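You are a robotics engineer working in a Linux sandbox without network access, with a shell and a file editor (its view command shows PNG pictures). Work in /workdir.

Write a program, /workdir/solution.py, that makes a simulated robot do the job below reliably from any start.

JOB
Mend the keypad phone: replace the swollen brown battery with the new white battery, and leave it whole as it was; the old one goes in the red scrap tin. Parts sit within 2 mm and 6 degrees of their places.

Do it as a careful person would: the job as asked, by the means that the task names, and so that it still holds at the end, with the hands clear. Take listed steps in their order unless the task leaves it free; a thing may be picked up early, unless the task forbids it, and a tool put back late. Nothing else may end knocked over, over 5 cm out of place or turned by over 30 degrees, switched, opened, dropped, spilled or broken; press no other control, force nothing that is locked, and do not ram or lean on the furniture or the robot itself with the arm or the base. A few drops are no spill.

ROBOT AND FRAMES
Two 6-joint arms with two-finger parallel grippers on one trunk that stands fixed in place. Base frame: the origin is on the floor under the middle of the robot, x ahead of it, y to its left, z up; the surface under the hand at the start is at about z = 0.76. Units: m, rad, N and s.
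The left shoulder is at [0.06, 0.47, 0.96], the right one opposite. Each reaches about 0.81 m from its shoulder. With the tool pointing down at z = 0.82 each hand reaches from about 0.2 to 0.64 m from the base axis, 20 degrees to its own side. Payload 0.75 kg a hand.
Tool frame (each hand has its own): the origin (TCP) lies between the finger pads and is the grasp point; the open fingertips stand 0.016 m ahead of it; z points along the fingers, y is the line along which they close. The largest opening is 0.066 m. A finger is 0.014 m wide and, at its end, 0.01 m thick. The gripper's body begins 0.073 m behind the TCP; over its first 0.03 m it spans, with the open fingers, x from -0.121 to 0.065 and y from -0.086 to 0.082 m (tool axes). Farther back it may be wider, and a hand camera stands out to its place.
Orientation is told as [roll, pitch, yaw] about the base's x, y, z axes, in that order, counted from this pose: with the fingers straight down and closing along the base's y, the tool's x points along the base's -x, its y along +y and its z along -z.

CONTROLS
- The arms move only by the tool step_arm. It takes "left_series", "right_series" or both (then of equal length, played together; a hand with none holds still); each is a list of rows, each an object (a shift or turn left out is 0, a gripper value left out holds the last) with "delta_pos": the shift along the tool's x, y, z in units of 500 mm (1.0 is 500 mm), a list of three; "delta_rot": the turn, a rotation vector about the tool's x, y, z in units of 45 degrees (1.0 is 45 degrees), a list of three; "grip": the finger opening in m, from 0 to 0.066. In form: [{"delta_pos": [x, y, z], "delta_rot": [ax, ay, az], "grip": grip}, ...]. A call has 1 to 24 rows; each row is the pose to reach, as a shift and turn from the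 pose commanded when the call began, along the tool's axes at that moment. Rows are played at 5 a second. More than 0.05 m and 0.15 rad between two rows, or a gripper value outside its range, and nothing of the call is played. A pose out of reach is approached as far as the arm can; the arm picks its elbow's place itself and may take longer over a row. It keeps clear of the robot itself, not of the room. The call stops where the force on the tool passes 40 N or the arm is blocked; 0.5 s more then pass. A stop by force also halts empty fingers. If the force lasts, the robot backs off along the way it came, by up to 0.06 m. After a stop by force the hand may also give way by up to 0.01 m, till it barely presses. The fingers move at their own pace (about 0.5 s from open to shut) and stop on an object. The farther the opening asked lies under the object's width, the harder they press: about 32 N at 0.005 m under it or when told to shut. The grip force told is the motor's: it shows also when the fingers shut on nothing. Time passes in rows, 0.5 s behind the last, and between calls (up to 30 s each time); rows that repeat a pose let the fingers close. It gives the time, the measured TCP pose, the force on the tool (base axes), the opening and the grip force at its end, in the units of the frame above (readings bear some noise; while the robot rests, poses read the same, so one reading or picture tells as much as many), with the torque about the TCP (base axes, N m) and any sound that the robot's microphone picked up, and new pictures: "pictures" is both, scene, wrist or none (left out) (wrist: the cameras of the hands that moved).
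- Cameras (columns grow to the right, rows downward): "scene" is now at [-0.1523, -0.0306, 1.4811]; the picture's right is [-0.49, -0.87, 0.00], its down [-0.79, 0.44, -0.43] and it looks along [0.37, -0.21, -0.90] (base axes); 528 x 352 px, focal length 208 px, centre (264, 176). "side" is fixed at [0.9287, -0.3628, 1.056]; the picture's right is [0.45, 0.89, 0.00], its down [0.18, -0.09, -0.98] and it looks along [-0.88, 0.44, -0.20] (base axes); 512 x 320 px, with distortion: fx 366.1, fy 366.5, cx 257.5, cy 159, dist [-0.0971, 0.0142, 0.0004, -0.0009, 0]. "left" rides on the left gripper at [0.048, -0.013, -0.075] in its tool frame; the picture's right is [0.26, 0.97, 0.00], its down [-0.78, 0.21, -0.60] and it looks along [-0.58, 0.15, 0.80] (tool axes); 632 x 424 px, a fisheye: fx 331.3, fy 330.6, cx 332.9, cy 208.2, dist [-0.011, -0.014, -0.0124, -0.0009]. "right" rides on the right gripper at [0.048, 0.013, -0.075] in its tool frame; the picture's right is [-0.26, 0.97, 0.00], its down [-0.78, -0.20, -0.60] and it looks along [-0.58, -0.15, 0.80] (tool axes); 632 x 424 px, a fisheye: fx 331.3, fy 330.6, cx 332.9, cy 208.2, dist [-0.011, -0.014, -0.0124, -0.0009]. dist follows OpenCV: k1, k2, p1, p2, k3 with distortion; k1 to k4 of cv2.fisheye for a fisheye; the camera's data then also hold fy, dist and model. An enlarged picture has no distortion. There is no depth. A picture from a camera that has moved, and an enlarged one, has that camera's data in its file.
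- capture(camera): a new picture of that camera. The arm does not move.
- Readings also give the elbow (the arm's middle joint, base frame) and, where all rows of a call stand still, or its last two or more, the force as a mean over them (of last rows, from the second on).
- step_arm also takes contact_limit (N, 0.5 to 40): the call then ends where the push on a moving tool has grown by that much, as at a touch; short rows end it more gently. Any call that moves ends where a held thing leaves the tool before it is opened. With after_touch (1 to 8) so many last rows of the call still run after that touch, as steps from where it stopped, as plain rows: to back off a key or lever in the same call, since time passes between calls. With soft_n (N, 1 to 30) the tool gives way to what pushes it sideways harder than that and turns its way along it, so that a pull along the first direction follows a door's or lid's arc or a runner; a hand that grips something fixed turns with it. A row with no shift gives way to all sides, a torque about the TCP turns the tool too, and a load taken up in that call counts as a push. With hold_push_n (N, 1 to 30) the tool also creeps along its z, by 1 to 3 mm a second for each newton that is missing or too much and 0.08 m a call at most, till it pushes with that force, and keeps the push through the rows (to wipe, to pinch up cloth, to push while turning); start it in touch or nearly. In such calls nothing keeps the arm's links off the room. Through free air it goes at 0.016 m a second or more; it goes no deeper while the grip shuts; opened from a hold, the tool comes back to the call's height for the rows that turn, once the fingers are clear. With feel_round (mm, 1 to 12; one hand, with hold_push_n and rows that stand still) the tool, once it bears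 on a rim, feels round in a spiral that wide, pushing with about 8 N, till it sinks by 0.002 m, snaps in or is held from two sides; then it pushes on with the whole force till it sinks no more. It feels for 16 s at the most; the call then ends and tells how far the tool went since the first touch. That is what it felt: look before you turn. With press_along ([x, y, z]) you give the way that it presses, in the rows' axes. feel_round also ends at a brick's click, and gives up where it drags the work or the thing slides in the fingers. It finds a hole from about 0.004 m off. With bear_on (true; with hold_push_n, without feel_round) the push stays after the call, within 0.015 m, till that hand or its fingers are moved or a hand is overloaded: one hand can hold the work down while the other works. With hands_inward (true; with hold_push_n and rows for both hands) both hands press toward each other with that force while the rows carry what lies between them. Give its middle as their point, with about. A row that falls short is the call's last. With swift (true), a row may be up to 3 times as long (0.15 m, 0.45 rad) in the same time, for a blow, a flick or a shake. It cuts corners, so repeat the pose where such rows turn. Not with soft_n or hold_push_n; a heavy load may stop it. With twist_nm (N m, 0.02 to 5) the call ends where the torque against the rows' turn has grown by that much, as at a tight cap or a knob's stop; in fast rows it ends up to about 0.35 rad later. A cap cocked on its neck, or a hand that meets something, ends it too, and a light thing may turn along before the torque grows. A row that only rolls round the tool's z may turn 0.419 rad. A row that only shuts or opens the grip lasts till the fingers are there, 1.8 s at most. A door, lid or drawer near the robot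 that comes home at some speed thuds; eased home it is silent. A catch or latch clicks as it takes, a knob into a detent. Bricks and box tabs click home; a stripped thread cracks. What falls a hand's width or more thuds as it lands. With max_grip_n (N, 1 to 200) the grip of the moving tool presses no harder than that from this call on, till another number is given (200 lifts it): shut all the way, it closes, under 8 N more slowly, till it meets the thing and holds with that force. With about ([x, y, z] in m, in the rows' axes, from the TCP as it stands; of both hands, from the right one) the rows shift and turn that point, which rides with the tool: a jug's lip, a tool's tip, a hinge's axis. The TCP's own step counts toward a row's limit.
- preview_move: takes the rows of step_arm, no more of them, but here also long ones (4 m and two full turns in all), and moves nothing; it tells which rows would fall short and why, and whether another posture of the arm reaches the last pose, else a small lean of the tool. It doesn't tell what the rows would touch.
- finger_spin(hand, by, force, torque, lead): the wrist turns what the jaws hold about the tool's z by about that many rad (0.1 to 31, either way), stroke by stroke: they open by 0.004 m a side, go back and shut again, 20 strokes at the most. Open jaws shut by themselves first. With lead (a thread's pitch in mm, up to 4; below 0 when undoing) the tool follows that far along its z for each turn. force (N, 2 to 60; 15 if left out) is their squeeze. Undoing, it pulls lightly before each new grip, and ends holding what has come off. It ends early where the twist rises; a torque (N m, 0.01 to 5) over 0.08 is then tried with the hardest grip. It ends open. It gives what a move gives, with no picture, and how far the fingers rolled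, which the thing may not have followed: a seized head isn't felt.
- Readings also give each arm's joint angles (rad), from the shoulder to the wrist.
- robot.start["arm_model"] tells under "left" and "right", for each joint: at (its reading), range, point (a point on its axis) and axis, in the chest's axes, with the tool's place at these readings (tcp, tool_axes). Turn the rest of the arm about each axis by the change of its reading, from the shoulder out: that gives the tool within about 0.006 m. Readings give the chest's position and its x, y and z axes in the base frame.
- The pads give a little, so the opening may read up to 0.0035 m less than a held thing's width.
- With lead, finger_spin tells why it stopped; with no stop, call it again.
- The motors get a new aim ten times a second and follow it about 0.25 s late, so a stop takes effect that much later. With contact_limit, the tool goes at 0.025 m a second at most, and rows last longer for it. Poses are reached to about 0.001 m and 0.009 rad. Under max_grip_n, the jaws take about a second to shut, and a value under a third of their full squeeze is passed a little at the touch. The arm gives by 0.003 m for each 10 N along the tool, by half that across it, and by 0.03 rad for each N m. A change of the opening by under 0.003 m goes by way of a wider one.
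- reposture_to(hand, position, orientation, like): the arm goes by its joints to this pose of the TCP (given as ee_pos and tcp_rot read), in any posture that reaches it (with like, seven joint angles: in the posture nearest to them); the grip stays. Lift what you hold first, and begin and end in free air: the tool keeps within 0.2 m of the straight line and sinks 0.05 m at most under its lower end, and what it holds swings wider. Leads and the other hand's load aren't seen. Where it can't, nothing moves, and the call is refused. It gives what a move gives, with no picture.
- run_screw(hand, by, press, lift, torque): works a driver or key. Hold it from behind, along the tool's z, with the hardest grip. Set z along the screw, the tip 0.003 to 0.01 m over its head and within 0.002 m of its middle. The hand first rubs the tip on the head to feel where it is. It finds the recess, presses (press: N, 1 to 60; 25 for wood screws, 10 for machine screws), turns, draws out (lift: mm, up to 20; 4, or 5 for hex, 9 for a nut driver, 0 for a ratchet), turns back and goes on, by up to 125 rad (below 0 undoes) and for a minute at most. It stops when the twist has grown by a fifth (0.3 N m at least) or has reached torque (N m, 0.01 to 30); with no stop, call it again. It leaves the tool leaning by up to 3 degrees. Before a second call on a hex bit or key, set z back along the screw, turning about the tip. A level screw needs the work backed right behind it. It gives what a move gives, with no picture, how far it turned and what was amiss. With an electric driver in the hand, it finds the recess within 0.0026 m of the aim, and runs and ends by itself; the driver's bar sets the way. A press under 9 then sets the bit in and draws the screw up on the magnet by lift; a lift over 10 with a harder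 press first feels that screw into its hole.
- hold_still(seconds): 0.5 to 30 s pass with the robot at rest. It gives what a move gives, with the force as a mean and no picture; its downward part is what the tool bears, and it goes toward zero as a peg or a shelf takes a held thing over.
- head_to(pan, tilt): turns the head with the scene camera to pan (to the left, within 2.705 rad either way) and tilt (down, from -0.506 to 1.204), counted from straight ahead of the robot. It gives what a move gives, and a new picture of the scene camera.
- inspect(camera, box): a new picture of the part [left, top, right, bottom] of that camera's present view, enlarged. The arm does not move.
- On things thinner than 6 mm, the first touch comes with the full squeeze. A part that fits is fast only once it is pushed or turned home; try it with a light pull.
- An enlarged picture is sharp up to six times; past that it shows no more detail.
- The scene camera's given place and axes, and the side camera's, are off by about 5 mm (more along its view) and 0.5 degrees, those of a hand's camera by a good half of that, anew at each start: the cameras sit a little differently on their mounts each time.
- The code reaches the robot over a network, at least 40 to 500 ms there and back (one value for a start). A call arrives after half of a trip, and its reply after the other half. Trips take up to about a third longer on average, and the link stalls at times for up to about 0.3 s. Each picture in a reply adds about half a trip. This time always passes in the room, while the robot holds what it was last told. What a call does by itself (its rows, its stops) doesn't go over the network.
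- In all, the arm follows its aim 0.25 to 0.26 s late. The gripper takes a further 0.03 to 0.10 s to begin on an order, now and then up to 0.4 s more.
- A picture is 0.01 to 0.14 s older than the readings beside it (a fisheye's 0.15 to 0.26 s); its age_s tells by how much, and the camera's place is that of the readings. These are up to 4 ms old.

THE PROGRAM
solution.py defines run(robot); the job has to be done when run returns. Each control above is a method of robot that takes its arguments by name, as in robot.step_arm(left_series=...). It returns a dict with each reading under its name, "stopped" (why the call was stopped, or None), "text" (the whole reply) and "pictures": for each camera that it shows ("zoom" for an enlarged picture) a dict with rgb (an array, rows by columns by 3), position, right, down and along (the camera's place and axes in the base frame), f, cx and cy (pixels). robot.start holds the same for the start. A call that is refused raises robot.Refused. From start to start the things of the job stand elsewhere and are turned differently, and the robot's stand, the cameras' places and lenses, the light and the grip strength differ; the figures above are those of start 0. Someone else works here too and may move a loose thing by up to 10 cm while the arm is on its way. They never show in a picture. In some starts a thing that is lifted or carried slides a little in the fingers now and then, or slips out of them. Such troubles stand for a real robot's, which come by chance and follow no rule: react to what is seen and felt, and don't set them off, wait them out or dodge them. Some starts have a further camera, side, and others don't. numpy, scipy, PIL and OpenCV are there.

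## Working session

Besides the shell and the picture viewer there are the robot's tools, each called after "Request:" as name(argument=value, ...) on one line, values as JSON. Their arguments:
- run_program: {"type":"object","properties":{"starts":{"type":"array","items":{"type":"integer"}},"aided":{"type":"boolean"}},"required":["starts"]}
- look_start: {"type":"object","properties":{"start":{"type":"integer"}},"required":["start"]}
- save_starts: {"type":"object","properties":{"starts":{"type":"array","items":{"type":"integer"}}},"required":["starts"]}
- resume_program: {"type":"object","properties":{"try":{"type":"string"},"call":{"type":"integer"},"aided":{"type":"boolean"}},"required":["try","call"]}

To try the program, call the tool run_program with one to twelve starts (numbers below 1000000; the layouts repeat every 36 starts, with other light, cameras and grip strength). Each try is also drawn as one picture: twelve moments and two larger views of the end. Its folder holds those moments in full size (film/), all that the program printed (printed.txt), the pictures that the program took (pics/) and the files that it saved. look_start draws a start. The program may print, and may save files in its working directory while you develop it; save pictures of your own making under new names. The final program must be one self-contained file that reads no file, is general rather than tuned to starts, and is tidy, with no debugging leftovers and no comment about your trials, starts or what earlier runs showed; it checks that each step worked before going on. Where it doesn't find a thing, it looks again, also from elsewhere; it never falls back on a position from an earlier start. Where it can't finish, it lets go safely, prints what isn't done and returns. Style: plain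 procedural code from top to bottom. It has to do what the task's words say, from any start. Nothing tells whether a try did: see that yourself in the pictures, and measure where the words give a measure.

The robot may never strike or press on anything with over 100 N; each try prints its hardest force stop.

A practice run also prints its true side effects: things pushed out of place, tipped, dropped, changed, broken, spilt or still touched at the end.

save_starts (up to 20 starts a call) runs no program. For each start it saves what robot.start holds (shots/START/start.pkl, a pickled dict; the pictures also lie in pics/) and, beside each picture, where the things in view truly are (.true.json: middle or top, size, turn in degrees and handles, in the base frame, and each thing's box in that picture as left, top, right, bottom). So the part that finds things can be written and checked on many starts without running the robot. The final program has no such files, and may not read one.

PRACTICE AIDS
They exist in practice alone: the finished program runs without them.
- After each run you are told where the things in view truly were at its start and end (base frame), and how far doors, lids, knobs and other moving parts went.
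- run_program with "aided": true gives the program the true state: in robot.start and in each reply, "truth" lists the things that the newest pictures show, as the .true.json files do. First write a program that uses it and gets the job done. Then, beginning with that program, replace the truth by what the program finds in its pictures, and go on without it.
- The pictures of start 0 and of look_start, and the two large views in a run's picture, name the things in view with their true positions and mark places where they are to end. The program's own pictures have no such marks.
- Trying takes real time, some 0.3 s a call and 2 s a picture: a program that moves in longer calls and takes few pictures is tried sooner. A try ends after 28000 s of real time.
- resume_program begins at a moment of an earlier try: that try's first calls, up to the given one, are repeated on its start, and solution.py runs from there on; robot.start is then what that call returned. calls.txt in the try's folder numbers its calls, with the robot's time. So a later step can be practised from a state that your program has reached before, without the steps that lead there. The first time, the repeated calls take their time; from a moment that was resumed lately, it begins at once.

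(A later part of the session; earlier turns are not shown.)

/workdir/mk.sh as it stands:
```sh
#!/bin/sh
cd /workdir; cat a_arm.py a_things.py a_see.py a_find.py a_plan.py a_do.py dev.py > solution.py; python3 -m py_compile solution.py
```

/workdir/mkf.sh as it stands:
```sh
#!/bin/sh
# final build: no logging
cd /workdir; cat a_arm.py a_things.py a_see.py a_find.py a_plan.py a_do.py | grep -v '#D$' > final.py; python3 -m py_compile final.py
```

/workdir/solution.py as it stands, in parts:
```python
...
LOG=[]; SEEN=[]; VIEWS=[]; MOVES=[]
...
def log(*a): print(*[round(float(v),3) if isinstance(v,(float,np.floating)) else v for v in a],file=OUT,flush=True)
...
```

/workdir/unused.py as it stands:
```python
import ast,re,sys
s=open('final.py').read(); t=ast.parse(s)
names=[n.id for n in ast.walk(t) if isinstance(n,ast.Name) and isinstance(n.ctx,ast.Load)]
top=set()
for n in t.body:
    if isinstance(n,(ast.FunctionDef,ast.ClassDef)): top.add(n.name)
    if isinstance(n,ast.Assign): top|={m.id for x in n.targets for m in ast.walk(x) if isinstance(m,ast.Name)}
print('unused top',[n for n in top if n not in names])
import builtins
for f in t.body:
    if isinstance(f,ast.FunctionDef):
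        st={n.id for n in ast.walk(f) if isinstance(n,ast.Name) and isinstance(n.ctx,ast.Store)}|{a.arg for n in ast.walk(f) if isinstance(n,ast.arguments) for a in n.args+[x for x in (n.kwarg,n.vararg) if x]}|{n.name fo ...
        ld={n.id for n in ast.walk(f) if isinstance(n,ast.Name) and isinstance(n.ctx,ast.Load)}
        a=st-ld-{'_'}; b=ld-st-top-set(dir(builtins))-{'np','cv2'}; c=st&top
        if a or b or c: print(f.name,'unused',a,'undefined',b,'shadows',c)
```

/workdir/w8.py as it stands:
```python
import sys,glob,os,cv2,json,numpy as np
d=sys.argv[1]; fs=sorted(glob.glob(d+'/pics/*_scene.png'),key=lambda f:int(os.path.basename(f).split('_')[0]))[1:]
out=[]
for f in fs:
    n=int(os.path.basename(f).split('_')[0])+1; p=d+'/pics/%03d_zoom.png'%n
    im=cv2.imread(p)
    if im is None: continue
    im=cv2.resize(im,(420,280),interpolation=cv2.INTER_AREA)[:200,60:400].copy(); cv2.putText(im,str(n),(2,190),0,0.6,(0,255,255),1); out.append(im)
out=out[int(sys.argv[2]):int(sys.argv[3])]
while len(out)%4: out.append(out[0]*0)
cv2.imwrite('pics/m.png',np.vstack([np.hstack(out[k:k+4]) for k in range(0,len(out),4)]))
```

View /workdir/pics/m.png

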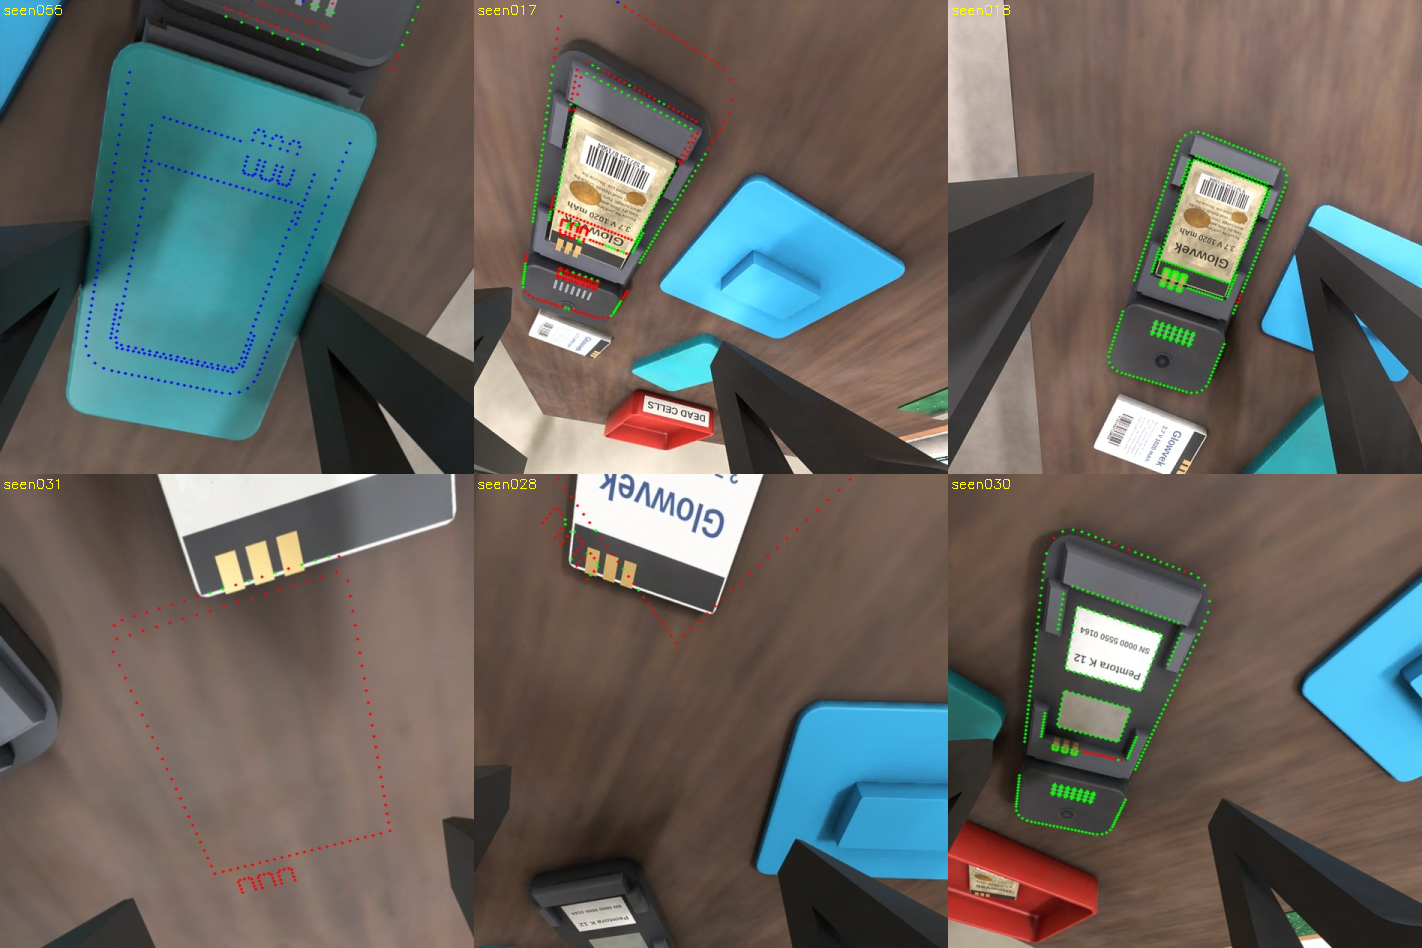

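```bash
cd /workdir; export OMP_NUM_THREADS=1; tail -n +31 o1.txt; pkill -f w27.py; ./mkf.sh; python3 unused.py; awk 'length>120' final.py; cp final.py solution.py; mkdir -p old/v14; cp a_*.py final.py old/v14/; diff old/v13/final.py final.py; grep -c "log(\|#D\|LOG\|pickle" final.py
```

```text
6 (0, 0) shift0.7 open0.4 cov0.5 old>r new>l cover>r phone>r 21s
unused top ['run']
find_camera unused {'eye'} undefined set() shadows set()
sight unused {None} undefined set() shadows set()
86a87,91
> def around(T, distance):
>     """T, shifted by this distance each way along the table."""
>     return np.array([frame(shift) @ T for shift in distance * level(YAWS)[:, :3, 0]])
> 
> 
942,943c947,948
< def room_on_bench(view, thing, T, margin, is_free):
<     """A chart of the distance to the nearest thing or edge. The place of a thing at T counts as free or as taken."""
---
> def room_on_bench(view, vacated):
>     """A chart of the distance to the nearest thing or edge. The place within the vacated corners counts as free."""
945,946c950,951
<     if T is not None:
<         cv2.fillConvexPoly(free, cv2.convexHull(cells(apply(T, corners(thing, margin)))), int(is_free))
---
>     if vacated is not None:
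>         cv2.fillConvexPoly(free, cv2.convexHull(cells(vacated)), 1)
953,957c958,959
<     if thing['name'] == 'phone':
<         room = room_on_bench(view, thing, T, 0.012, True)
<     else:
<         room = room_on_bench(view, WHOLE, PLACES.get('home'), 0.004, False)
<     grid = np.meshgrid(np.arange(0.275, 0.56, 0.015), np.arange(-0.21, 0.22, 0.015), YAWS)
---
>     room = room_on_bench(view, apply(T, corners(thing, 0.012)) if thing['name'] == 'phone' else None)
>     grid = np.meshgrid(np.arange(0.275, 0.61, 0.015), np.arange(-0.21, 0.22, 0.015), YAWS)
962c964
<     cost += lack(-x, -0.44, -0.58) + 2 * np.hypot(x - T[0, 3], y - T[1, 3]) + 0.1 * (1 - np.cos(yaw))
---
>     cost += 1.65 * lack(-x, -0.44, -0.62) + 2 * np.hypot(x - T[0, 3], y - T[1, 3]) + 0.1 * (1 - np.cos(yaw))
1007a1010,1014
> def difficulty(thing, T):
>     """The cost of the best way to hold a thing at T, or a high one if there is none."""
>     return min((way[0] for way in ways_to_hold(thing, T)), default=4)
> 
> 
1076,1079c1083,1088
<     onward = np.full(len(spots), 5.0)
<     for cost, hand, hold in ways_to_hold(thing, goals)[:4]:
<         goal = goals[hold_strain(hand, thing, goals, hold).argmin()]
<         onward = np.minimum(onward, cost + carry_strain(hand, thing, goal, spots, hold))
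---
>     onward = 4.5 + 10 * np.linalg.norm(spots[:, :2, 3] - goals[0, :2, 3], axis=1)  # by way of a further stop
>     endings = ways_to_hold(thing, goals)
>     for hand in HANDS.values():
>         for cost, _, hold in [way for way in endings if way[1] is hand][:4]:
>             goal = goals[hold_strain(hand, thing, goals, hold).argmin()]
>             onward = np.minimum(onward, cost + carry_strain(hand, thing, goal, spots, hold))
1106,1109c1115,1117
<     room = room_on_bench(view, thing, T, 0.004, True)
<     shifts = 0.05 * level(YAWS)[:, :3, 0]
<     goals = np.array([frame(shift) @ on_table(thing, T) for shift in shifts])
<     swept = np.hstack([apply(goals, footprint(thing)) - u * shifts[:, None] for u in (0, 0.4)])
---
>     room = room_on_bench(view, apply(T, corners(thing, 0.004)))
>     goals = around(on_table(thing, T), 0.05)
>     swept = np.hstack([apply(around(on_table(thing, T), distance), footprint(thing)) for distance in (0.03, 0.05)])
1111c1119
<     costs += [min((way[0] for way in ways_to_hold(thing, goal)), default=4) for goal in goals]
---
>     costs += [difficulty(thing, goal) for goal in goals]
1268,1270c1276,1277
< def drag(robot, view, thing):
<     """Slides a part that the fingers cannot reach or get round to where they can."""
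<     T = find_part(robot, view, thing)
---
> def drag(robot, view, thing, T):
>     """Slides a thing that the fingers cannot reach or get round to where they can."""
1347c1354
<     """Pulls the cover off or, if that is much easier elsewhere, first moves the phone there."""
---
>     """Pulls the cover off or, if that is much easier elsewhere, first slides or carries the phone there."""
1350c1357,1360
<     if shifted + 0.3 < cost:
---
>     if min(cost, shifted) > 5:
>         PLACES.setdefault('home', phone)
>         drag(robot, view, WHOLE, phone)
>     elif shifted + 0.3 < cost:
1355,1356d1364
<     elif plan:
<         pull_cover(robot, view, *plan)
1358c1366
<         raise Setback('the phone is out of reach')
---
>         pull_cover(robot, view, *plan)
1441a1450
>     """Tells whether the phone is at its home. If not, takes it there or, at the edge of reach, just beside it."""
1443c1452
<     if near(phone, home, 0.025, 0.25):
---
>     if near(phone, home, 0.032, 0.25):
1445a1455,1456
>     if difficulty(WHOLE, home) > 3:
>         home = min(around(home, 0.02), key=lambda T: difficulty(WHOLE, T))
1484c1495,1496
<                 drag(robot, view, MISSED.pop())
---
>                 part = MISSED.pop()
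>                 drag(robot, view, part, find_part(robot, view, part))
1
```

Request:
run_program(starts=[540,543,546,549,552,555,558,561,564,567,570,573])

```text
start 540: the program ran to its end; ended at 374 s after 172 calls; force stops 0; side effects: none; picture: runs/079_start540/film.png
truly, at the start (base frame, m): black keypad phone middle [0.432, -0.051, 0.768], turned -119.0 degrees; new white battery middle [0.302, -0.066, 0.763], turned 111.0 degrees; teal battery cover middle [0.415, -0.042, 0.772], turned -119.0 degrees; tin top [0.342, -0.183, 0.764], turned -106.0 degrees; battery rest middle [0.295, 0.046, 0.766], turned -96.0 degrees; charging board middle [0.55, -0.01, 0.763], turned -86.0 degrees; red scrap tin middle [0.342, -0.183, 0.774], turned -106.0 degrees; red opened phone middle [0.535, 0.32, 0.764], turned -90.0 degrees; power bank button middle [0.614, -0.145, 0.779], slid to -0.0 (shut 0.0, open 0.002); charger power button middle [0.677, -0.032, 0.785], slid to -0.0 (shut 0.0, open 0.002); hot plate dial middle [0.685, 0.172, 0.788], turned to -50.0 degrees (shut -50.0, open 50.0)
truly, at the end (base frame, m): black keypad phone middle [0.431, -0.054, 0.768], turned -119.0 degrees; new white battery middle [0.414, -0.044, 0.77], turned -119.0 degrees; teal battery cover middle [0.415, -0.045, 0.772], turned -119.0 degrees; swollen brown battery middle [0.347, -0.182, 0.767], turned 163.0 degrees; tin top [0.343, -0.182, 0.764], turned -106.0 degrees; red scrap tin middle [0.343, -0.182, 0.774], turned -106.0 degrees; red opened phone middle [0.535, 0.32, 0.764], turned -90.0 degrees; battery rest middle [0.295, 0.046, 0.766], turned -96.0 degrees; power bank button middle [0.614, -0.145, 0.779], slid to -0.0 (shut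 0.0, open 0.002); cordless soldering iron middle [0.692, -0.215, 0.786], turned 0.0 degrees; hot plate power button middle [0.693, 0.298, 0.791], slid to -0.0 (shut 0.0, open 0.002); gold back cover middle [0.68, 0.405, 0.763], turned -4.0 degrees
truly, parts that move: power bank button slides from 0 (shut) to 2 (open) mm: -0 at the start, -0 to -0 on the way, -0 at the end; charger power button slides from 0 (shut) to 2 (open) mm: -0 at the start, -0 to -0 on the way, -0 at the end; hot plate dial turns from -50 (shut) to 50 (open) degrees: -50 at the start, -50 to -50 on the way, -50 at the end; hot plate power button slides from 0 (shut) to 2 (open) mm: -0 at the start, -0 to -0 on the way, -0 at the end; charger lid turns from 0 (shut) to 105 (open) degrees: -0 at the start, -0 to -0 on the way, -0 at the end
The phone is mended.

start 543: the program ran to its end; ended at 574 s after 264 calls; force stops 0; side effects: none; picture: runs/079_start543/film.png
truly, at the start (base frame, m): black keypad phone middle [0.476, -0.069, 0.768], turned -125.0 degrees; new white battery middle [0.531, 0.109, 0.765], turned -51.0 degrees; teal battery cover middle [0.461, -0.058, 0.772], turned -125.0 degrees; tin top [0.384, -0.135, 0.764], turned 56.0 degrees; red scrap tin middle [0.384, -0.135, 0.774], turned 56.0 degrees; battery rest middle [0.557, 0.046, 0.766], turned -111.0 degrees; power bank button middle [0.615, -0.324, 0.779], slid to -0.0 (shut 0.0, open 0.002); cordless soldering iron middle [0.621, -0.429, 0.786], turned -45.0 degrees; charging board middle [0.665, -0.184, 0.763], turned -131.0 degrees; soldering iron rest middle [0.607, -0.416, 0.774], turned -45.0 degrees
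truly, at the end (base frame, m): black keypad phone middle [0.486, -0.064, 0.768], turned -127.0 degrees; new white battery middle [0.47, -0.053, 0.77], turned -127.0 degrees; teal battery cover middle [0.471, -0.053, 0.772], turned -127.0 degrees; swollen brown battery middle [0.381, -0.134, 0.767], turned -11.0 degrees; tin top [0.382, -0.135, 0.764], turned 55.0 degrees; red scrap tin middle [0.382, -0.135, 0.774], turned 55.0 degrees; cordless soldering iron middle [0.621, -0.429, 0.786], turned -45.0 degrees; power bank button middle [0.615, -0.324, 0.779], slid to -0.0 (shut 0.0, open 0.002); soldering iron rest middle [0.607, -0.416, 0.774], turned -45.0 degrees; wireless power bank middle [0.69, -0.364, 0.769], turned -135.0 degrees
truly, parts that move: power bank button slides from 0 (shut) to 2 (open) mm: -0 at the start, -0 to -0 on the way, -0 at the end; soldering iron power button slides from 0 (shut) to 2 (open) mm: -0 at the start, -0 to -0 on the way, -0 at the end; charger power button slides from 0 (shut) to 2 (open) mm: -0 at the start, -0 to -0 on the way, -0 at the end; charger lid turns from 0 (shut) to 105 (open) degrees: -0 at the start, -0 to -0 on the way, -0 at the end; hot plate dial turns from -50 (shut) to 50 (open) degrees: -50 at the start, -50 to -50 on the way, -50 at the end
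Setback: the new battery is not where it was
The phone is mended.

start 546: the program ran to its end; ended at 512 s after 228 calls; force stops 0; side effects: none; picture: runs/079_start546/film.png
truly, at the start (base frame, m): black keypad phone middle [0.365, -0.085, 0.768], turned -86.0 degrees; new white battery middle [0.382, 0.06, 0.766], turned -96.0 degrees; teal battery cover middle [0.346, -0.087, 0.772], turned -86.0 degrees; tin top [0.357, -0.183, 0.764], turned -86.0 degrees; battery rest middle [0.333, 0.084, 0.766], turned -86.0 degrees; red scrap tin middle [0.357, -0.183, 0.774], turned -86.0 degrees; soldering iron power button middle [0.675, -0.215, 0.796], slid to -0.0 (shut 0.0, open 0.002); charging board middle [0.6, -0.01, 0.763], turned -86.0 degrees; cordless soldering iron middle [0.742, -0.215, 0.786], turned 0.0 degrees; power bank button middle [0.664, -0.145, 0.779], slid to -0.0 (shut 0.0, open 0.002); soldering iron rest middle [0.724, -0.215, 0.774], turned 0.0 degrees; red opened phone middle [0.585, 0.32, 0.764], turned -90.0 degrees; charger power button middle [0.727, -0.032, 0.785], slid to -0.0 (shut 0.0, open 0.002); wireless power bank middle [0.745, -0.12, 0.769], turned -90.0 degrees; hot plate dial middle [0.735, 0.172, 0.788], turned to -50.0 degrees (shut -50.0, open 50.0)
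truly, at the end (base frame, m): black keypad phone middle [0.366, -0.084, 0.768], turned -86.0 degrees; new white battery middle [0.346, -0.085, 0.77], turned -86.0 degrees; teal battery cover middle [0.348, -0.085, 0.772], turned -86.0 degrees; swollen brown battery middle [0.353, -0.18, 0.767], turned 162.0 degrees; tin top [0.354, -0.18, 0.764], turned -86.0 degrees; red scrap tin middle [0.354, -0.18, 0.774], turned -86.0 degrees; battery rest middle [0.333, 0.084, 0.766], turned -86.0 degrees; red opened phone middle [0.585, 0.32, 0.764], turned -90.0 degrees; soldering iron power button middle [0.675, -0.215, 0.796], slid to -0.0 (shut 0.0, open 0.002)
truly, parts that move: soldering iron power button slides from 0 (shut) to 2 (open) mm: -0 at the start, -0 to -0 on the way, -0 at the end; power bank button slides from 0 (shut) to 2 (open) mm: -0 at the start, -0 to -0 on the way, -0 at the end; charger power button slides from 0 (shut) to 2 (open) mm: -0 at the start, -0 to -0 on the way, -0 at the end; hot plate dial turns from -50 (shut) to 50 (open) degrees: -50 at the start, -50 to -50 on the way, -50 at the end; charger lid turns from 0 (shut) to 105 (open) degrees: -0 at the start, -0 to -0 on the way, -0 at the end; hot plate power button slides from 0 (shut) to 2 (open) mm: -0 at the start, -0 to -0 on the way, -0 at the end
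The phone is mended.

start 549: the program ran to its end; ended at 422 s after 200 calls; force stops 0; side effects: none; picture: runs/079_start549/film.png
truly, at the start (base frame, m): black keypad phone middle [0.393, -0.058, 0.768], turned -101.0 degrees; new white battery middle [0.433, 0.087, 0.766], turned -147.0 degrees; teal battery cover middle [0.375, -0.055, 0.772], turned -101.0 degrees; tin top [0.327, -0.176, 0.764], turned -77.0 degrees; red scrap tin middle [0.327, -0.176, 0.774], turned -77.0 degrees; battery rest middle [0.395, 0.058, 0.766], turned -62.0 degrees; power bank button middle [0.614, -0.145, 0.779], slid to -0.0 (shut 0.0, open 0.002); cordless soldering iron middle [0.692, -0.215, 0.786], turned 0.0 degrees; charging board middle [0.55, -0.01, 0.763], turned -86.0 degrees; soldering iron rest middle [0.674, -0.215, 0.774], turned 0.0 degrees; red opened phone middle [0.535, 0.32, 0.764], turned -90.0 degrees; wireless power bank middle [0.695, -0.12, 0.769], turned -90.0 degrees; hot plate dial middle [0.685, 0.172, 0.788], turned to -50.0 degrees (shut -50.0, open 50.0); charger power button middle [0.677, -0.032, 0.785], slid to -0.0 (shut 0.0, open 0.002)
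truly, at the end (base frame, m): black keypad phone middle [0.391, -0.058, 0.768], turned -99.0 degrees; new white battery middle [0.371, -0.054, 0.77], turned -99.0 degrees; teal battery cover middle [0.373, -0.055, 0.772], turned -99.0 degrees; swollen brown battery middle [0.323, -0.173, 0.767], turned 170.0 degrees; tin top [0.324, -0.174, 0.764], turned -77.0 degrees; red scrap tin middle [0.324, -0.174, 0.774], turned -77.0 degrees; red opened phone middle [0.535, 0.32, 0.764], turned -90.0 degrees; battery rest middle [0.395, 0.058, 0.766], turned -62.0 degrees; power bank button middle [0.614, -0.145, 0.779], slid to -0.0 (shut 0.0, open 0.002); cordless soldering iron middle [0.692, -0.215, 0.786], turned 0.0 degrees; hot plate power button middle [0.693, 0.298, 0.791], slid to -0.0 (shut 0.0, open 0.002); gold back cover middle [0.68, 0.405, 0.763], turned -4.0 degrees
truly, parts that move: power bank button slides from 0 (shut) to 2 (open) mm: -0 at the start, -0 to -0 on the way, -0 at the end; hot plate dial turns from -50 (shut) to 50 (open) degrees: -50 at the start, -50 to -50 on the way, -50 at the end; charger power button slides from 0 (shut) to 2 (open) mm: -0 at the start, -0 to -0 on the way, -0 at the end; hot plate power button slides from 0 (shut) to 2 (open) mm: -0 at the start, -0 to -0 on the way, -0 at the end; soldering iron power button slides from 0 (shut) to 2 (open) mm: -0 at the start, -0 to -0 on the way, -0 at the end; charger lid turns from 0 (shut) to 105 (open) degrees: -0 at the start, -0 to -0 on the way, -0 at the end
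The phone is mended.

start 552: the program ran to its end; ended at 574 s after 276 calls; force stops 0; side effects: none; picture: runs/079_start552/film.png
truly, at the start (base frame, m): black keypad phone middle [0.471, -0.179, 0.768], turned -64.0 degrees; new white battery middle [0.436, -0.1, 0.763], turned -38.0 degrees; teal battery cover middle [0.454, -0.187, 0.772], turned -64.0 degrees; tin top [0.31, -0.144, 0.764], turned -1.0 degrees; battery rest middle [0.318, 0.05, 0.766], turned -91.0 degrees; red scrap tin middle [0.31, -0.144, 0.774], turned -1.0 degrees; charging board middle [0.6, -0.01, 0.763], turned -86.0 degrees; cordless soldering iron middle [0.742, -0.215, 0.786], turned 0.0 degrees; soldering iron rest middle [0.724, -0.215, 0.774], turned 0.0 degrees; red opened phone middle [0.585, 0.32, 0.764], turned -90.0 degrees
truly, at the end (base frame, m): black keypad phone middle [0.469, -0.171, 0.768], turned -56.0 degrees; new white battery middle [0.452, -0.182, 0.77], turned -56.0 degrees; teal battery cover middle [0.453, -0.181, 0.772], turned -56.0 degrees; swollen brown battery middle [0.305, -0.151, 0.767], turned 89.0 degrees; tin top [0.31, -0.145, 0.764], turned -1.0 degrees; red scrap tin middle [0.31, -0.145, 0.774], turned -1.0 degrees; red opened phone middle [0.585, 0.32, 0.764], turned -90.0 degrees; battery rest middle [0.318, 0.05, 0.766], turned -91.0 degrees
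truly, parts that move: soldering iron power button slides from 0 (shut) to 2 (open) mm: -0 at the start, -0 to -0 on the way, -0 at the end; power bank button slides from 0 (shut) to 2 (open) mm: -0 at the start, -0 to -0 on the way, -0 at the end; charger lid turns from 0 (shut) to 105 (open) degrees: -0 at the start, -0 to -0 on the way, -0 at the end; hot plate dial turns from -50 (shut) to 50 (open) degrees: -50 at the start, -50 to -50 on the way, -50 at the end; charger power button slides from 0 (shut) to 2 (open) mm: -0 at the start, -0 to -0 on the way, -0 at the end
Setback: the right arm stopped short: stopped in row 10 (right hand): the held thing left the tool; the commanded pose is now the measured one
Setback: the right arm stopped short: stopped in row 8 (right hand): the held thing left the tool; the commanded pose is now the measured one
The phone is mended.

start 555: the program ran to its end; ended at 816 s after 312 calls; force stops 0; side effects: none; picture: runs/079_start555/film.png
truly, at the start (base frame, m): black keypad phone middle [0.382, 0.041, 0.768], turned -73.0 degrees; new white battery middle [0.482, 0.009, 0.763], turned -1.0 degrees; teal battery cover middle [0.364, 0.035, 0.772], turned -73.0 degrees; tin top [0.464, -0.093, 0.764], turned -92.0 degrees; battery rest middle [0.42, 0.147, 0.766], turned -76.0 degrees; red scrap tin middle [0.464, -0.093, 0.774], turned -92.0 degrees; charging board middle [0.65, 0.09, 0.763], turned -86.0 degrees; red opened phone middle [0.635, 0.42, 0.764], turned -90.0 degrees; charger power button middle [0.777, 0.068, 0.785], slid to -0.0 (shut 0.0, open 0.002)
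truly, at the end (base frame, m): black keypad phone middle [0.382, 0.04, 0.768], turned -72.0 degrees; new white battery middle [0.363, 0.033, 0.77], turned -72.0 degrees; teal battery cover middle [0.364, 0.034, 0.772], turned -72.0 degrees; swollen brown battery middle [0.455, -0.11, 0.779], turned 5.0 degrees; tin top [0.464, -0.093, 0.764], turned -92.0 degrees; battery rest middle [0.42, 0.147, 0.766], turned -76.0 degrees; red scrap tin middle [0.464, -0.093, 0.774], turned -92.0 degrees; red opened phone middle [0.635, 0.42, 0.764], turned -90.0 degrees
truly, parts that move: charger power button slides from 0 (shut) to 2 (open) mm: -0 at the start, -0 to -0 on the way, -0 at the end; power bank button slides from 0 (shut) to 2 (open) mm: -0 at the start, -0 to -0 on the way, -0 at the end; charger lid turns from 0 (shut) to 105 (open) degrees: -0 at the start, -0 to -0 on the way, -0 at the end; hot plate dial turns from -50 (shut) to 50 (open) degrees: -50 at the start, -50 to -50 on the way, -50 at the end; soldering iron power button slides from 0 (shut) to 2 (open) mm: -0 at the start, -0 to -0 on the way, -0 at the end
Setback: the tin is not where it was
Setback: the old battery lies otherwise than it seemed
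Setback: the old battery lies otherwise than it seemed
Setback: the old battery lies otherwise than it seemed
Setback: the old battery lies otherwise than it seemed
Setback: the old battery is not where it was
Setback: the left arm stopped short: out of reach
Setback: the left arm stopped short: stopped in row 10 (left hand): the held thing left the tool; the commanded pose is now the measured one
Setback: the new battery is not where it was
Setback: the new battery is out of reach
Setback: the new battery is not where it was
Setback: the new battery is out of reach
Setback: the new battery is not where it was
Setback: the new battery is out of reach
Setback: the new battery is not where it was
Setback: the new battery is out of reach
The phone is mended.

start 558: the program ran to its end; ended at 470 s after 220 calls; force stops 0; side effects: none; picture: runs/079_start558/film.png
truly, at the start (base frame, m): black keypad phone middle [0.339, -0.015, 0.768], turned -86.0 degrees; new white battery middle [0.425, 0.17, 0.765], turned -162.0 degrees; teal battery cover middle [0.32, -0.016, 0.772], turned -86.0 degrees; tin top [0.372, -0.133, 0.764], turned -94.0 degrees; battery rest middle [0.429, 0.103, 0.766], turned -113.0 degrees; red scrap tin middle [0.372, -0.133, 0.774], turned -94.0 degrees; charging board middle [0.55, 0.04, 0.763], turned -86.0 degrees; red opened phone middle [0.535, 0.37, 0.764], turned -90.0 degrees; hot plate dial middle [0.685, 0.222, 0.788], turned to -50.0 degrees (shut -50.0, open 50.0); power bank button middle [0.614, -0.095, 0.779], slid to -0.0 (shut 0.0, open 0.002)
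truly, at the end (base frame, m): black keypad phone middle [0.333, -0.016, 0.768], turned -82.0 degrees; new white battery middle [0.312, -0.019, 0.77], turned -82.0 degrees; teal battery cover middle [0.314, -0.019, 0.772], turned -82.0 degrees; swollen brown battery middle [0.373, -0.131, 0.767], turned -28.0 degrees; tin top [0.376, -0.136, 0.764], turned -94.0 degrees; red opened phone middle [0.535, 0.37, 0.764], turned -90.0 degrees; red scrap tin middle [0.376, -0.136, 0.774], turned -94.0 degrees; battery rest middle [0.429, 0.103, 0.766], turned -113.0 degrees; soldering iron power button middle [0.625, -0.165, 0.796], slid to -0.0 (shut 0.0, open 0.002); hot plate power button middle [0.693, 0.348, 0.791], slid to -0.0 (shut 0.0, open 0.002); gold back cover middle [0.68, 0.455, 0.763], turned -4.0 degrees
truly, parts that move: hot plate dial turns from -50 (shut) to 50 (open) degrees: -50 at the start, -50 to -50 on the way, -50 at the end; power bank button slides from 0 (shut) to 2 (open) mm: -0 at the start, -0 to -0 on the way, -0 at the end; hot plate power button slides from 0 (shut) to 2 (open) mm: -0 at the start, -0 to -0 on the way, -0 at the end; soldering iron power button slides from 0 (shut) to 2 (open) mm: -0 at the start, -0 to -0 on the way, -0 at the end; charger power button slides from 0 (shut) to 2 (open) mm: -0 at the start, -0 to -0 on the way, -0 at the end; charger lid turns from 0 (shut) to 105 (open) degrees: -0 at the start, -0 to -0 on the way, -0 at the end
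The phone is mended.

start 561: the program ran to its end; ended at 475 s after 223 calls; force stops 0; side effects: none; picture: runs/079_start561/film.png
truly, at the start (base frame, m): black keypad phone middle [0.388, 0.029, 0.768], turned -96.0 degrees; new white battery middle [0.417, 0.121, 0.763], turned -43.0 degrees; teal battery cover middle [0.37, 0.031, 0.772], turned -96.0 degrees; tin top [0.467, -0.089, 0.764], turned -84.0 degrees; red scrap tin middle [0.467, -0.089, 0.774], turned -84.0 degrees; battery rest middle [0.538, 0.138, 0.766], turned -63.0 degrees; charging board middle [0.65, 0.09, 0.763], turned -86.0 degrees; red opened phone middle [0.635, 0.42, 0.764], turned -90.0 degrees; power bank button middle [0.714, -0.045, 0.779], slid to -0.0 (shut 0.0, open 0.002)
truly, at the end (base frame, m): black keypad phone middle [0.394, 0.031, 0.768], turned -98.0 degrees; new white battery middle [0.374, 0.034, 0.77], turned -98.0 degrees; teal battery cover middle [0.375, 0.033, 0.772], turned -98.0 degrees; swollen brown battery middle [0.47, -0.085, 0.767], turned -15.0 degrees; tin top [0.469, -0.089, 0.764], turned -84.0 degrees; red scrap tin middle [0.469, -0.089, 0.774], turned -84.0 degrees; battery rest middle [0.538, 0.138, 0.766], turned -63.0 degrees; red opened phone middle [0.635, 0.42, 0.764], turned -90.0 degrees
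truly, parts that move: power bank button slides from 0 (shut) to 2 (open) mm: -0 at the start, -0 to -0 on the way, -0 at the end; charger power button slides from 0 (shut) to 2 (open) mm: -0 at the start, -0 to -0 on the way, -0 at the end; charger lid turns from 0 (shut) to 105 (open) degrees: -0 at the start, -0 to -0 on the way, -0 at the end; hot plate dial turns from -50 (shut) to 50 (open) degrees: -50 at the start, -50 to -50 on the way, -50 at the end; soldering iron power button slides from 0 (shut) to 2 (open) mm: -0 at the start, -0 to -0 on the way, -0 at the end
The phone is mended.

start 564: the program ran to its end; ended at 531 s after 248 calls; force stops 0; side effects: none; picture: runs/079_start564/film.png
truly, at the start (base frame, m): black keypad phone middle [0.396, 0.056, 0.768], turned -94.0 degrees; new white battery middle [0.515, 0.035, 0.763], turned 139.0 degrees; teal battery cover middle [0.377, 0.057, 0.772], turned -94.0 degrees; tin top [0.428, -0.086, 0.764], turned -69.0 degrees; battery rest middle [0.409, 0.168, 0.766], turned -106.0 degrees; red scrap tin middle [0.428, -0.086, 0.774], turned -69.0 degrees
truly, at the end (base frame, m): black keypad phone middle [0.396, 0.056, 0.768], turned -96.0 degrees; new white battery middle [0.376, 0.058, 0.77], turned -96.0 degrees; teal battery cover middle [0.377, 0.058, 0.772], turned -96.0 degrees; swollen brown battery middle [0.43, -0.086, 0.767], turned -159.0 degrees; tin top [0.428, -0.085, 0.764], turned -69.0 degrees; battery rest middle [0.409, 0.168, 0.766], turned -106.0 degrees; red scrap tin middle [0.428, -0.085, 0.774], turned -69.0 degrees; red opened phone middle [0.635, 0.42, 0.764], turned -90.0 degrees
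truly, parts that move: power bank button slides from 0 (shut) to 2 (open) mm: -0 at the start, -0 to -0 on the way, -0 at the end; charger power button slides from 0 (shut) to 2 (open) mm: -0 at the start, -0 to -0 on the way, -0 at the end; charger lid turns from 0 (shut) to 105 (open) degrees: -0 at the start, -0 to -0 on the way, -0 at the end; hot plate dial turns from -50 (shut) to 50 (open) degrees: -50 at the start, -50 to -50 on the way, -50 at the end; hot plate power button slides from 0 (shut) to 2 (open) mm: -0 at the start, -0 to -0 on the way, -0 at the end
Setback: the phone is not where it was
The phone is mended.

start 567: the program ran to its end; ended at 512 s after 213 calls; force stops 0; side effects: none; picture: runs/079_start567/film.png
truly, at the start (base frame, m): black keypad phone middle [0.452, -0.047, 0.768], turned -91.0 degrees; new white battery middle [0.331, -0.16, 0.763], turned -81.0 degrees; teal battery cover middle [0.434, -0.047, 0.772], turned -91.0 degrees; tin top [0.477, -0.161, 0.764], turned -61.0 degrees; battery rest middle [0.313, 0.052, 0.766], turned -100.0 degrees; red scrap tin middle [0.477, -0.161, 0.774], turned -61.0 degrees; charging board middle [0.6, -0.01, 0.763], turned -86.0 degrees; red opened phone middle [0.585, 0.32, 0.764], turned -90.0 degrees
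truly, at the end (base frame, m): black keypad phone middle [0.457, -0.047, 0.768], turned -89.0 degrees; new white battery middle [0.437, -0.047, 0.77], turned -89.0 degrees; teal battery cover middle [0.438, -0.048, 0.772], turned -89.0 degrees; swollen brown battery middle [0.48, -0.155, 0.767], turned 7.0 degrees; tin top [0.476, -0.161, 0.764], turned -61.0 degrees; red scrap tin middle [0.476, -0.161, 0.774], turned -61.0 degrees; red opened phone middle [0.585, 0.32, 0.764], turned -90.0 degrees; battery rest middle [0.313, 0.052, 0.766], turned -100.0 degrees; soldering iron power button middle [0.675, -0.215, 0.796], slid to -0.0 (shut 0.0, open 0.002)
truly, parts that move: soldering iron power button slides from 0 (shut) to 2 (open) mm: -0 at the start, -0 to -0 on the way, -0 at the end; power bank button slides from 0 (shut) to 2 (open) mm: -0 at the start, -0 to -0 on the way, -0 at the end; charger lid turns from 0 (shut) to 105 (open) degrees: -0 at the start, -0 to -0 on the way, -0 at the end; hot plate dial turns from -50 (shut) to 50 (open) degrees: -50 at the start, -50 to -50 on the way, -50 at the end; charger power button slides from 0 (shut) to 2 (open) mm: -0 at the start, -0 to -0 on the way, -0 at the end
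The phone is mended.

start 570: the program ran to its end; ended at 604 s after 271 calls; force stops 0; side effects: none; picture: runs/079_start570/film.png
truly, at the start (base frame, m): black keypad phone middle [0.338, -0.027, 0.768], turned -74.0 degrees; new white battery middle [0.385, 0.128, 0.765], turned 164.0 degrees; teal battery cover middle [0.32, -0.032, 0.772], turned -74.0 degrees; tin top [0.352, -0.137, 0.764], turned -88.0 degrees; red scrap tin middle [0.352, -0.137, 0.774], turned -88.0 degrees; power bank button middle [0.664, -0.095, 0.779], slid to -0.0 (shut 0.0, open 0.002); battery rest middle [0.445, 0.131, 0.766], turned -112.0 degrees; cordless soldering iron middle [0.742, -0.165, 0.786], turned 0.0 degrees; soldering iron rest middle [0.724, -0.165, 0.774], turned 0.0 degrees; charging board middle [0.6, 0.04, 0.763], turned -86.0 degrees; wireless power bank middle [0.745, -0.07, 0.769], turned -90.0 degrees
truly, at the end (base frame, m): black keypad phone middle [0.335, -0.029, 0.768], turned -73.0 degrees; new white battery middle [0.317, -0.035, 0.77], turned -73.0 degrees; teal battery cover middle [0.318, -0.035, 0.772], turned -73.0 degrees; swollen brown battery middle [0.356, -0.143, 0.767], turned 0.0 degrees; tin top [0.357, -0.137, 0.764], turned -89.0 degrees; red scrap tin middle [0.357, -0.137, 0.774], turned -89.0 degrees; battery rest middle [0.445, 0.131, 0.766], turned -112.0 degrees; red opened phone middle [0.585, 0.37, 0.764], turned -90.0 degrees
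truly, parts that move: power bank button slides from 0 (shut) to 2 (open) mm: -0 at the start, -0 to -0 on the way, -0 at the end; charger power button slides from 0 (shut) to 2 (open) mm: -0 at the start, -0 to -0 on the way, -0 at the end; charger lid turns from 0 (shut) to 105 (open) degrees: -0 at the start, -0 to -0 on the way, -0 at the end; hot plate dial turns from -50 (shut) to 50 (open) degrees: -50 at the start, -50 to -50 on the way, -50 at the end; soldering iron power button slides from 0 (shut) to 2 (open) mm: -0 at the start, -0 to -0 on the way, -0 at the end
Setback: the left arm stopped short: stopped in row 15 (left hand): the held thing left the tool; the commanded pose is now the measured one
The phone is mended.

start 573: the program ran to its end; ended at 499 s after 222 calls; force stops 0; side effects: none; picture: runs/079_start573/film.png
truly, at the start (base frame, m): black keypad phone middle [0.463, -0.058, 0.768], turned -140.0 degrees; new white battery middle [0.492, 0.078, 0.763], turned 145.0 degrees; teal battery cover middle [0.451, -0.044, 0.772], turned -140.0 degrees; tin top [0.407, -0.167, 0.764], turned -115.0 degrees; red scrap tin middle [0.407, -0.167, 0.774], turned -115.0 degrees; battery rest middle [0.569, 0.027, 0.766], turned -110.0 degrees; soldering iron power button middle [0.573, -0.382, 0.796], slid to -0.0 (shut 0.0, open 0.002); power bank button middle [0.615, -0.324, 0.779], slid to -0.0 (shut 0.0, open 0.002)
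truly, at the end (base frame, m): black keypad phone middle [0.461, -0.057, 0.768], turned -138.0 degrees; new white battery middle [0.447, -0.042, 0.77], turned -138.0 degrees; teal battery cover middle [0.448, -0.043, 0.772], turned -138.0 degrees; swollen brown battery middle [0.404, -0.167, 0.767], turned 176.0 degrees; tin top [0.404, -0.166, 0.764], turned -116.0 degrees; red scrap tin middle [0.404, -0.166, 0.774], turned -116.0 degrees; soldering iron power button middle [0.573, -0.382, 0.796], slid to -0.0 (shut 0.0, open 0.002); cordless soldering iron middle [0.621, -0.429, 0.786], turned -45.0 degrees; power bank button middle [0.615, -0.324, 0.779], slid to -0.0 (shut 0.0, open 0.002); soldering iron rest middle [0.607, -0.416, 0.774], turned -45.0 degrees; wireless power bank middle [0.69, -0.364, 0.769], turned -135.0 degrees
truly, parts that move: soldering iron power button slides from 0 (shut) to 2 (open) mm: -0 at the start, -0 to -0 on the way, -0 at the end; power bank button slides from 0 (shut) to 2 (open) mm: -0 at the start, -0 to -0 on the way, -0 at the end; charger power button slides from 0 (shut) to 2 (open) mm: -0 at the start, -0 to -0 on the way, -0 at the end; charger lid turns from 0 (shut) to 105 (open) degrees: -0 at the start, -0 to -0 on the way, -0 at the end; hot plate dial turns from -50 (shut) to 50 (open) degrees: -50 at the start, -50 to -50 on the way, -50 at the end
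The phone is mended.
```

```bash
cd /workdir; export OMP_NUM_THREADS=1; python3 w8.py runs/079_start555 0 24; grep -n "log(" final.py; cat runs/079_start555/calls.txt | grep -v inspect | sed -n 25,75p | cut -c1-150
```

```text
487:    C[..., 0] = np.log(C[..., 0])
38 73.3 s step_arm
39 77.0 s step_arm
40 78.4 s step_arm
41 79.7 s step_arm
42 81.9 s step_arm
43 87.3 s step_arm
44 90.5 s step_arm
45 91.2 s reposture_to
46 92.3 s head_to
48 102.7 s head_to
50 116.5 s step_arm
52 120.4 s step_arm
54 124.0 s step_arm
56 127.9 s step_arm
58 132.7 s step_arm
60 136.4 s step_arm
61 138.9 s step_arm
63 145.1 s step_arm
65 150.4 s step_arm
66 154.6 s step_arm
67 156.0 s step_arm
68 157.3 s step_arm
69 159.5 s step_arm
70 163.1 s step_arm
71 163.9 s reposture_to
72 164.9 s head_to
74 182.7 s step_arm
76 194.0 s step_arm
77 197.6 s step_arm
78 198.4 s reposture_to
79 199.4 s head_to
81 214.7 s step_arm
83 217.6 s step_arm
84 220.5 s step_arm
85 221.2 s reposture_to
86 222.3 s head_to
88 238.6 s step_arm
90 251.7 s step_arm
91 255.3 s step_arm
92 256.1 s reposture_to
93 257.1 s head_to
95 272.3 s step_arm
97 275.4 s step_arm
98 278.1 s step_arm
99 278.9 s reposture_to
100 279.9 s head_to
102 295.2 s step_arm
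104 310.3 s step_arm
105 313.9 s step_arm
106 314.7 s reposture_to
107 315.7 s head_to
```

View /workdir/pics/m.png

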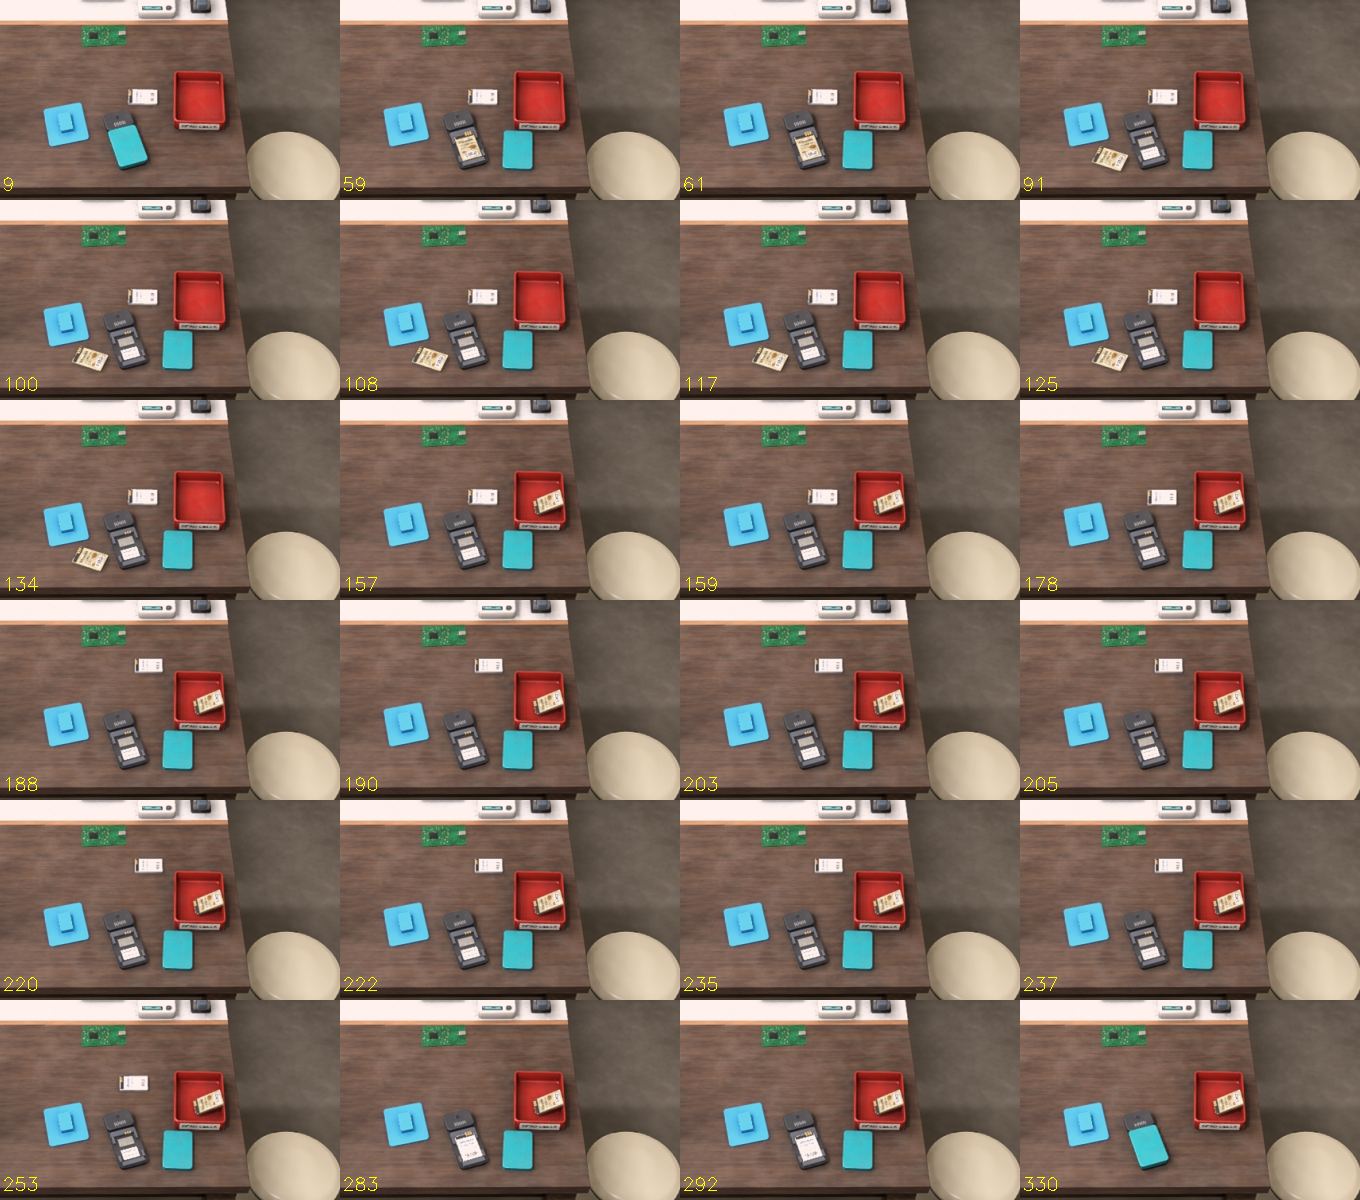

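View /workdir/runs/079_start555/film.png

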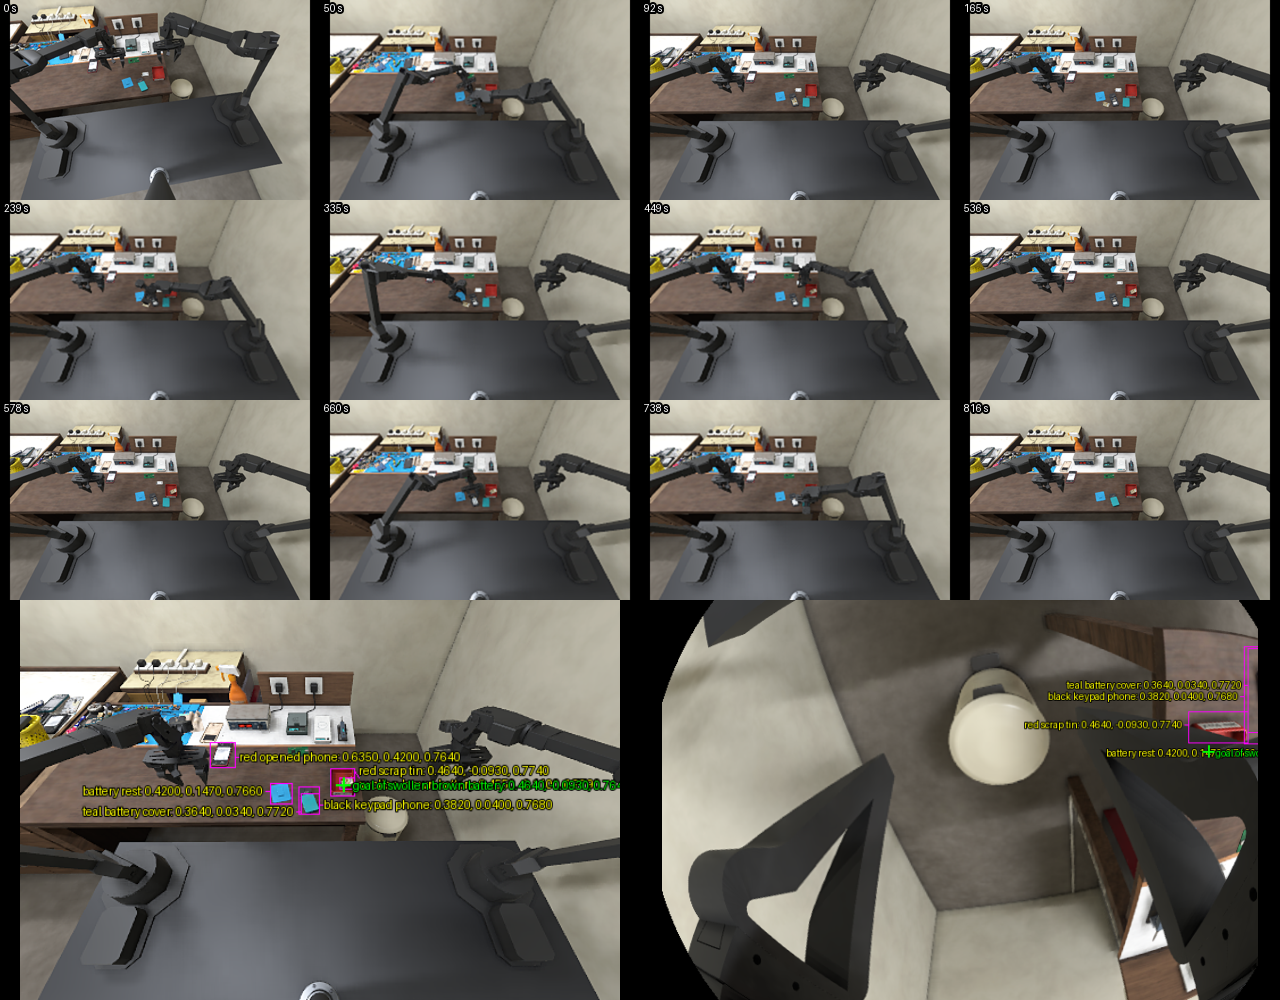

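```bash
cd /workdir; ./mk.sh
```

```text
(no output)
```

Request:
run_program(starts=[555])

```text
start 555: the program ran to its end; ended at 491 s after 237 calls; force stops 0; side effects: none; picture: runs/080_start555/film.png
truly, at the start (base frame, m): black keypad phone middle [0.382, 0.041, 0.768], turned -73.0 degrees; new white battery middle [0.482, 0.009, 0.763], turned -1.0 degrees; teal battery cover middle [0.364, 0.035, 0.772], turned -73.0 degrees; tin top [0.464, -0.093, 0.764], turned -92.0 degrees; battery rest middle [0.42, 0.147, 0.766], turned -76.0 degrees; red scrap tin middle [0.464, -0.093, 0.774], turned -92.0 degrees; charging board middle [0.65, 0.09, 0.763], turned -86.0 degrees; red opened phone middle [0.635, 0.42, 0.764], turned -90.0 degrees; charger power button middle [0.777, 0.068, 0.785], slid to -0.0 (shut 0.0, open 0.002)
truly, at the end (base frame, m): black keypad phone middle [0.383, 0.039, 0.768], turned -72.0 degrees; new white battery middle [0.364, 0.033, 0.77], turned -72.0 degrees; teal battery cover middle [0.365, 0.033, 0.772], turned -72.0 degrees; swollen brown battery middle [0.467, -0.081, 0.767], turned -1.0 degrees; tin top [0.464, -0.093, 0.764], turned -93.0 degrees; battery rest middle [0.42, 0.147, 0.766], turned -76.0 degrees; red scrap tin middle [0.464, -0.093, 0.774], turned -93.0 degrees; red opened phone middle [0.635, 0.42, 0.764], turned -90.0 degrees
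truly, parts that move: charger power button slides from 0 (shut) to 2 (open) mm: -0 at the start, -0 to -0 on the way, -0 at the end; power bank button slides from 0 (shut) to 2 (open) mm: -0 at the start, -0 to -0 on the way, -0 at the end; charger lid turns from 0 (shut) to 105 (open) degrees: -0 at the start, -0 to -0 on the way, -0 at the end; hot plate dial turns from -50 (shut) to 50 (open) degrees: -50 at the start, -50 to -50 on the way, -50 at the end; hot plate power button slides from 0 (shut) to 2 (open) mm: -0 at the start, -0 to -0 on the way, -0 at the end
Setback: the right arm stopped short: stopped in row 11 (right hand): the held thing left the tool; the commanded pose is now the measured one
The phone is mended.
```

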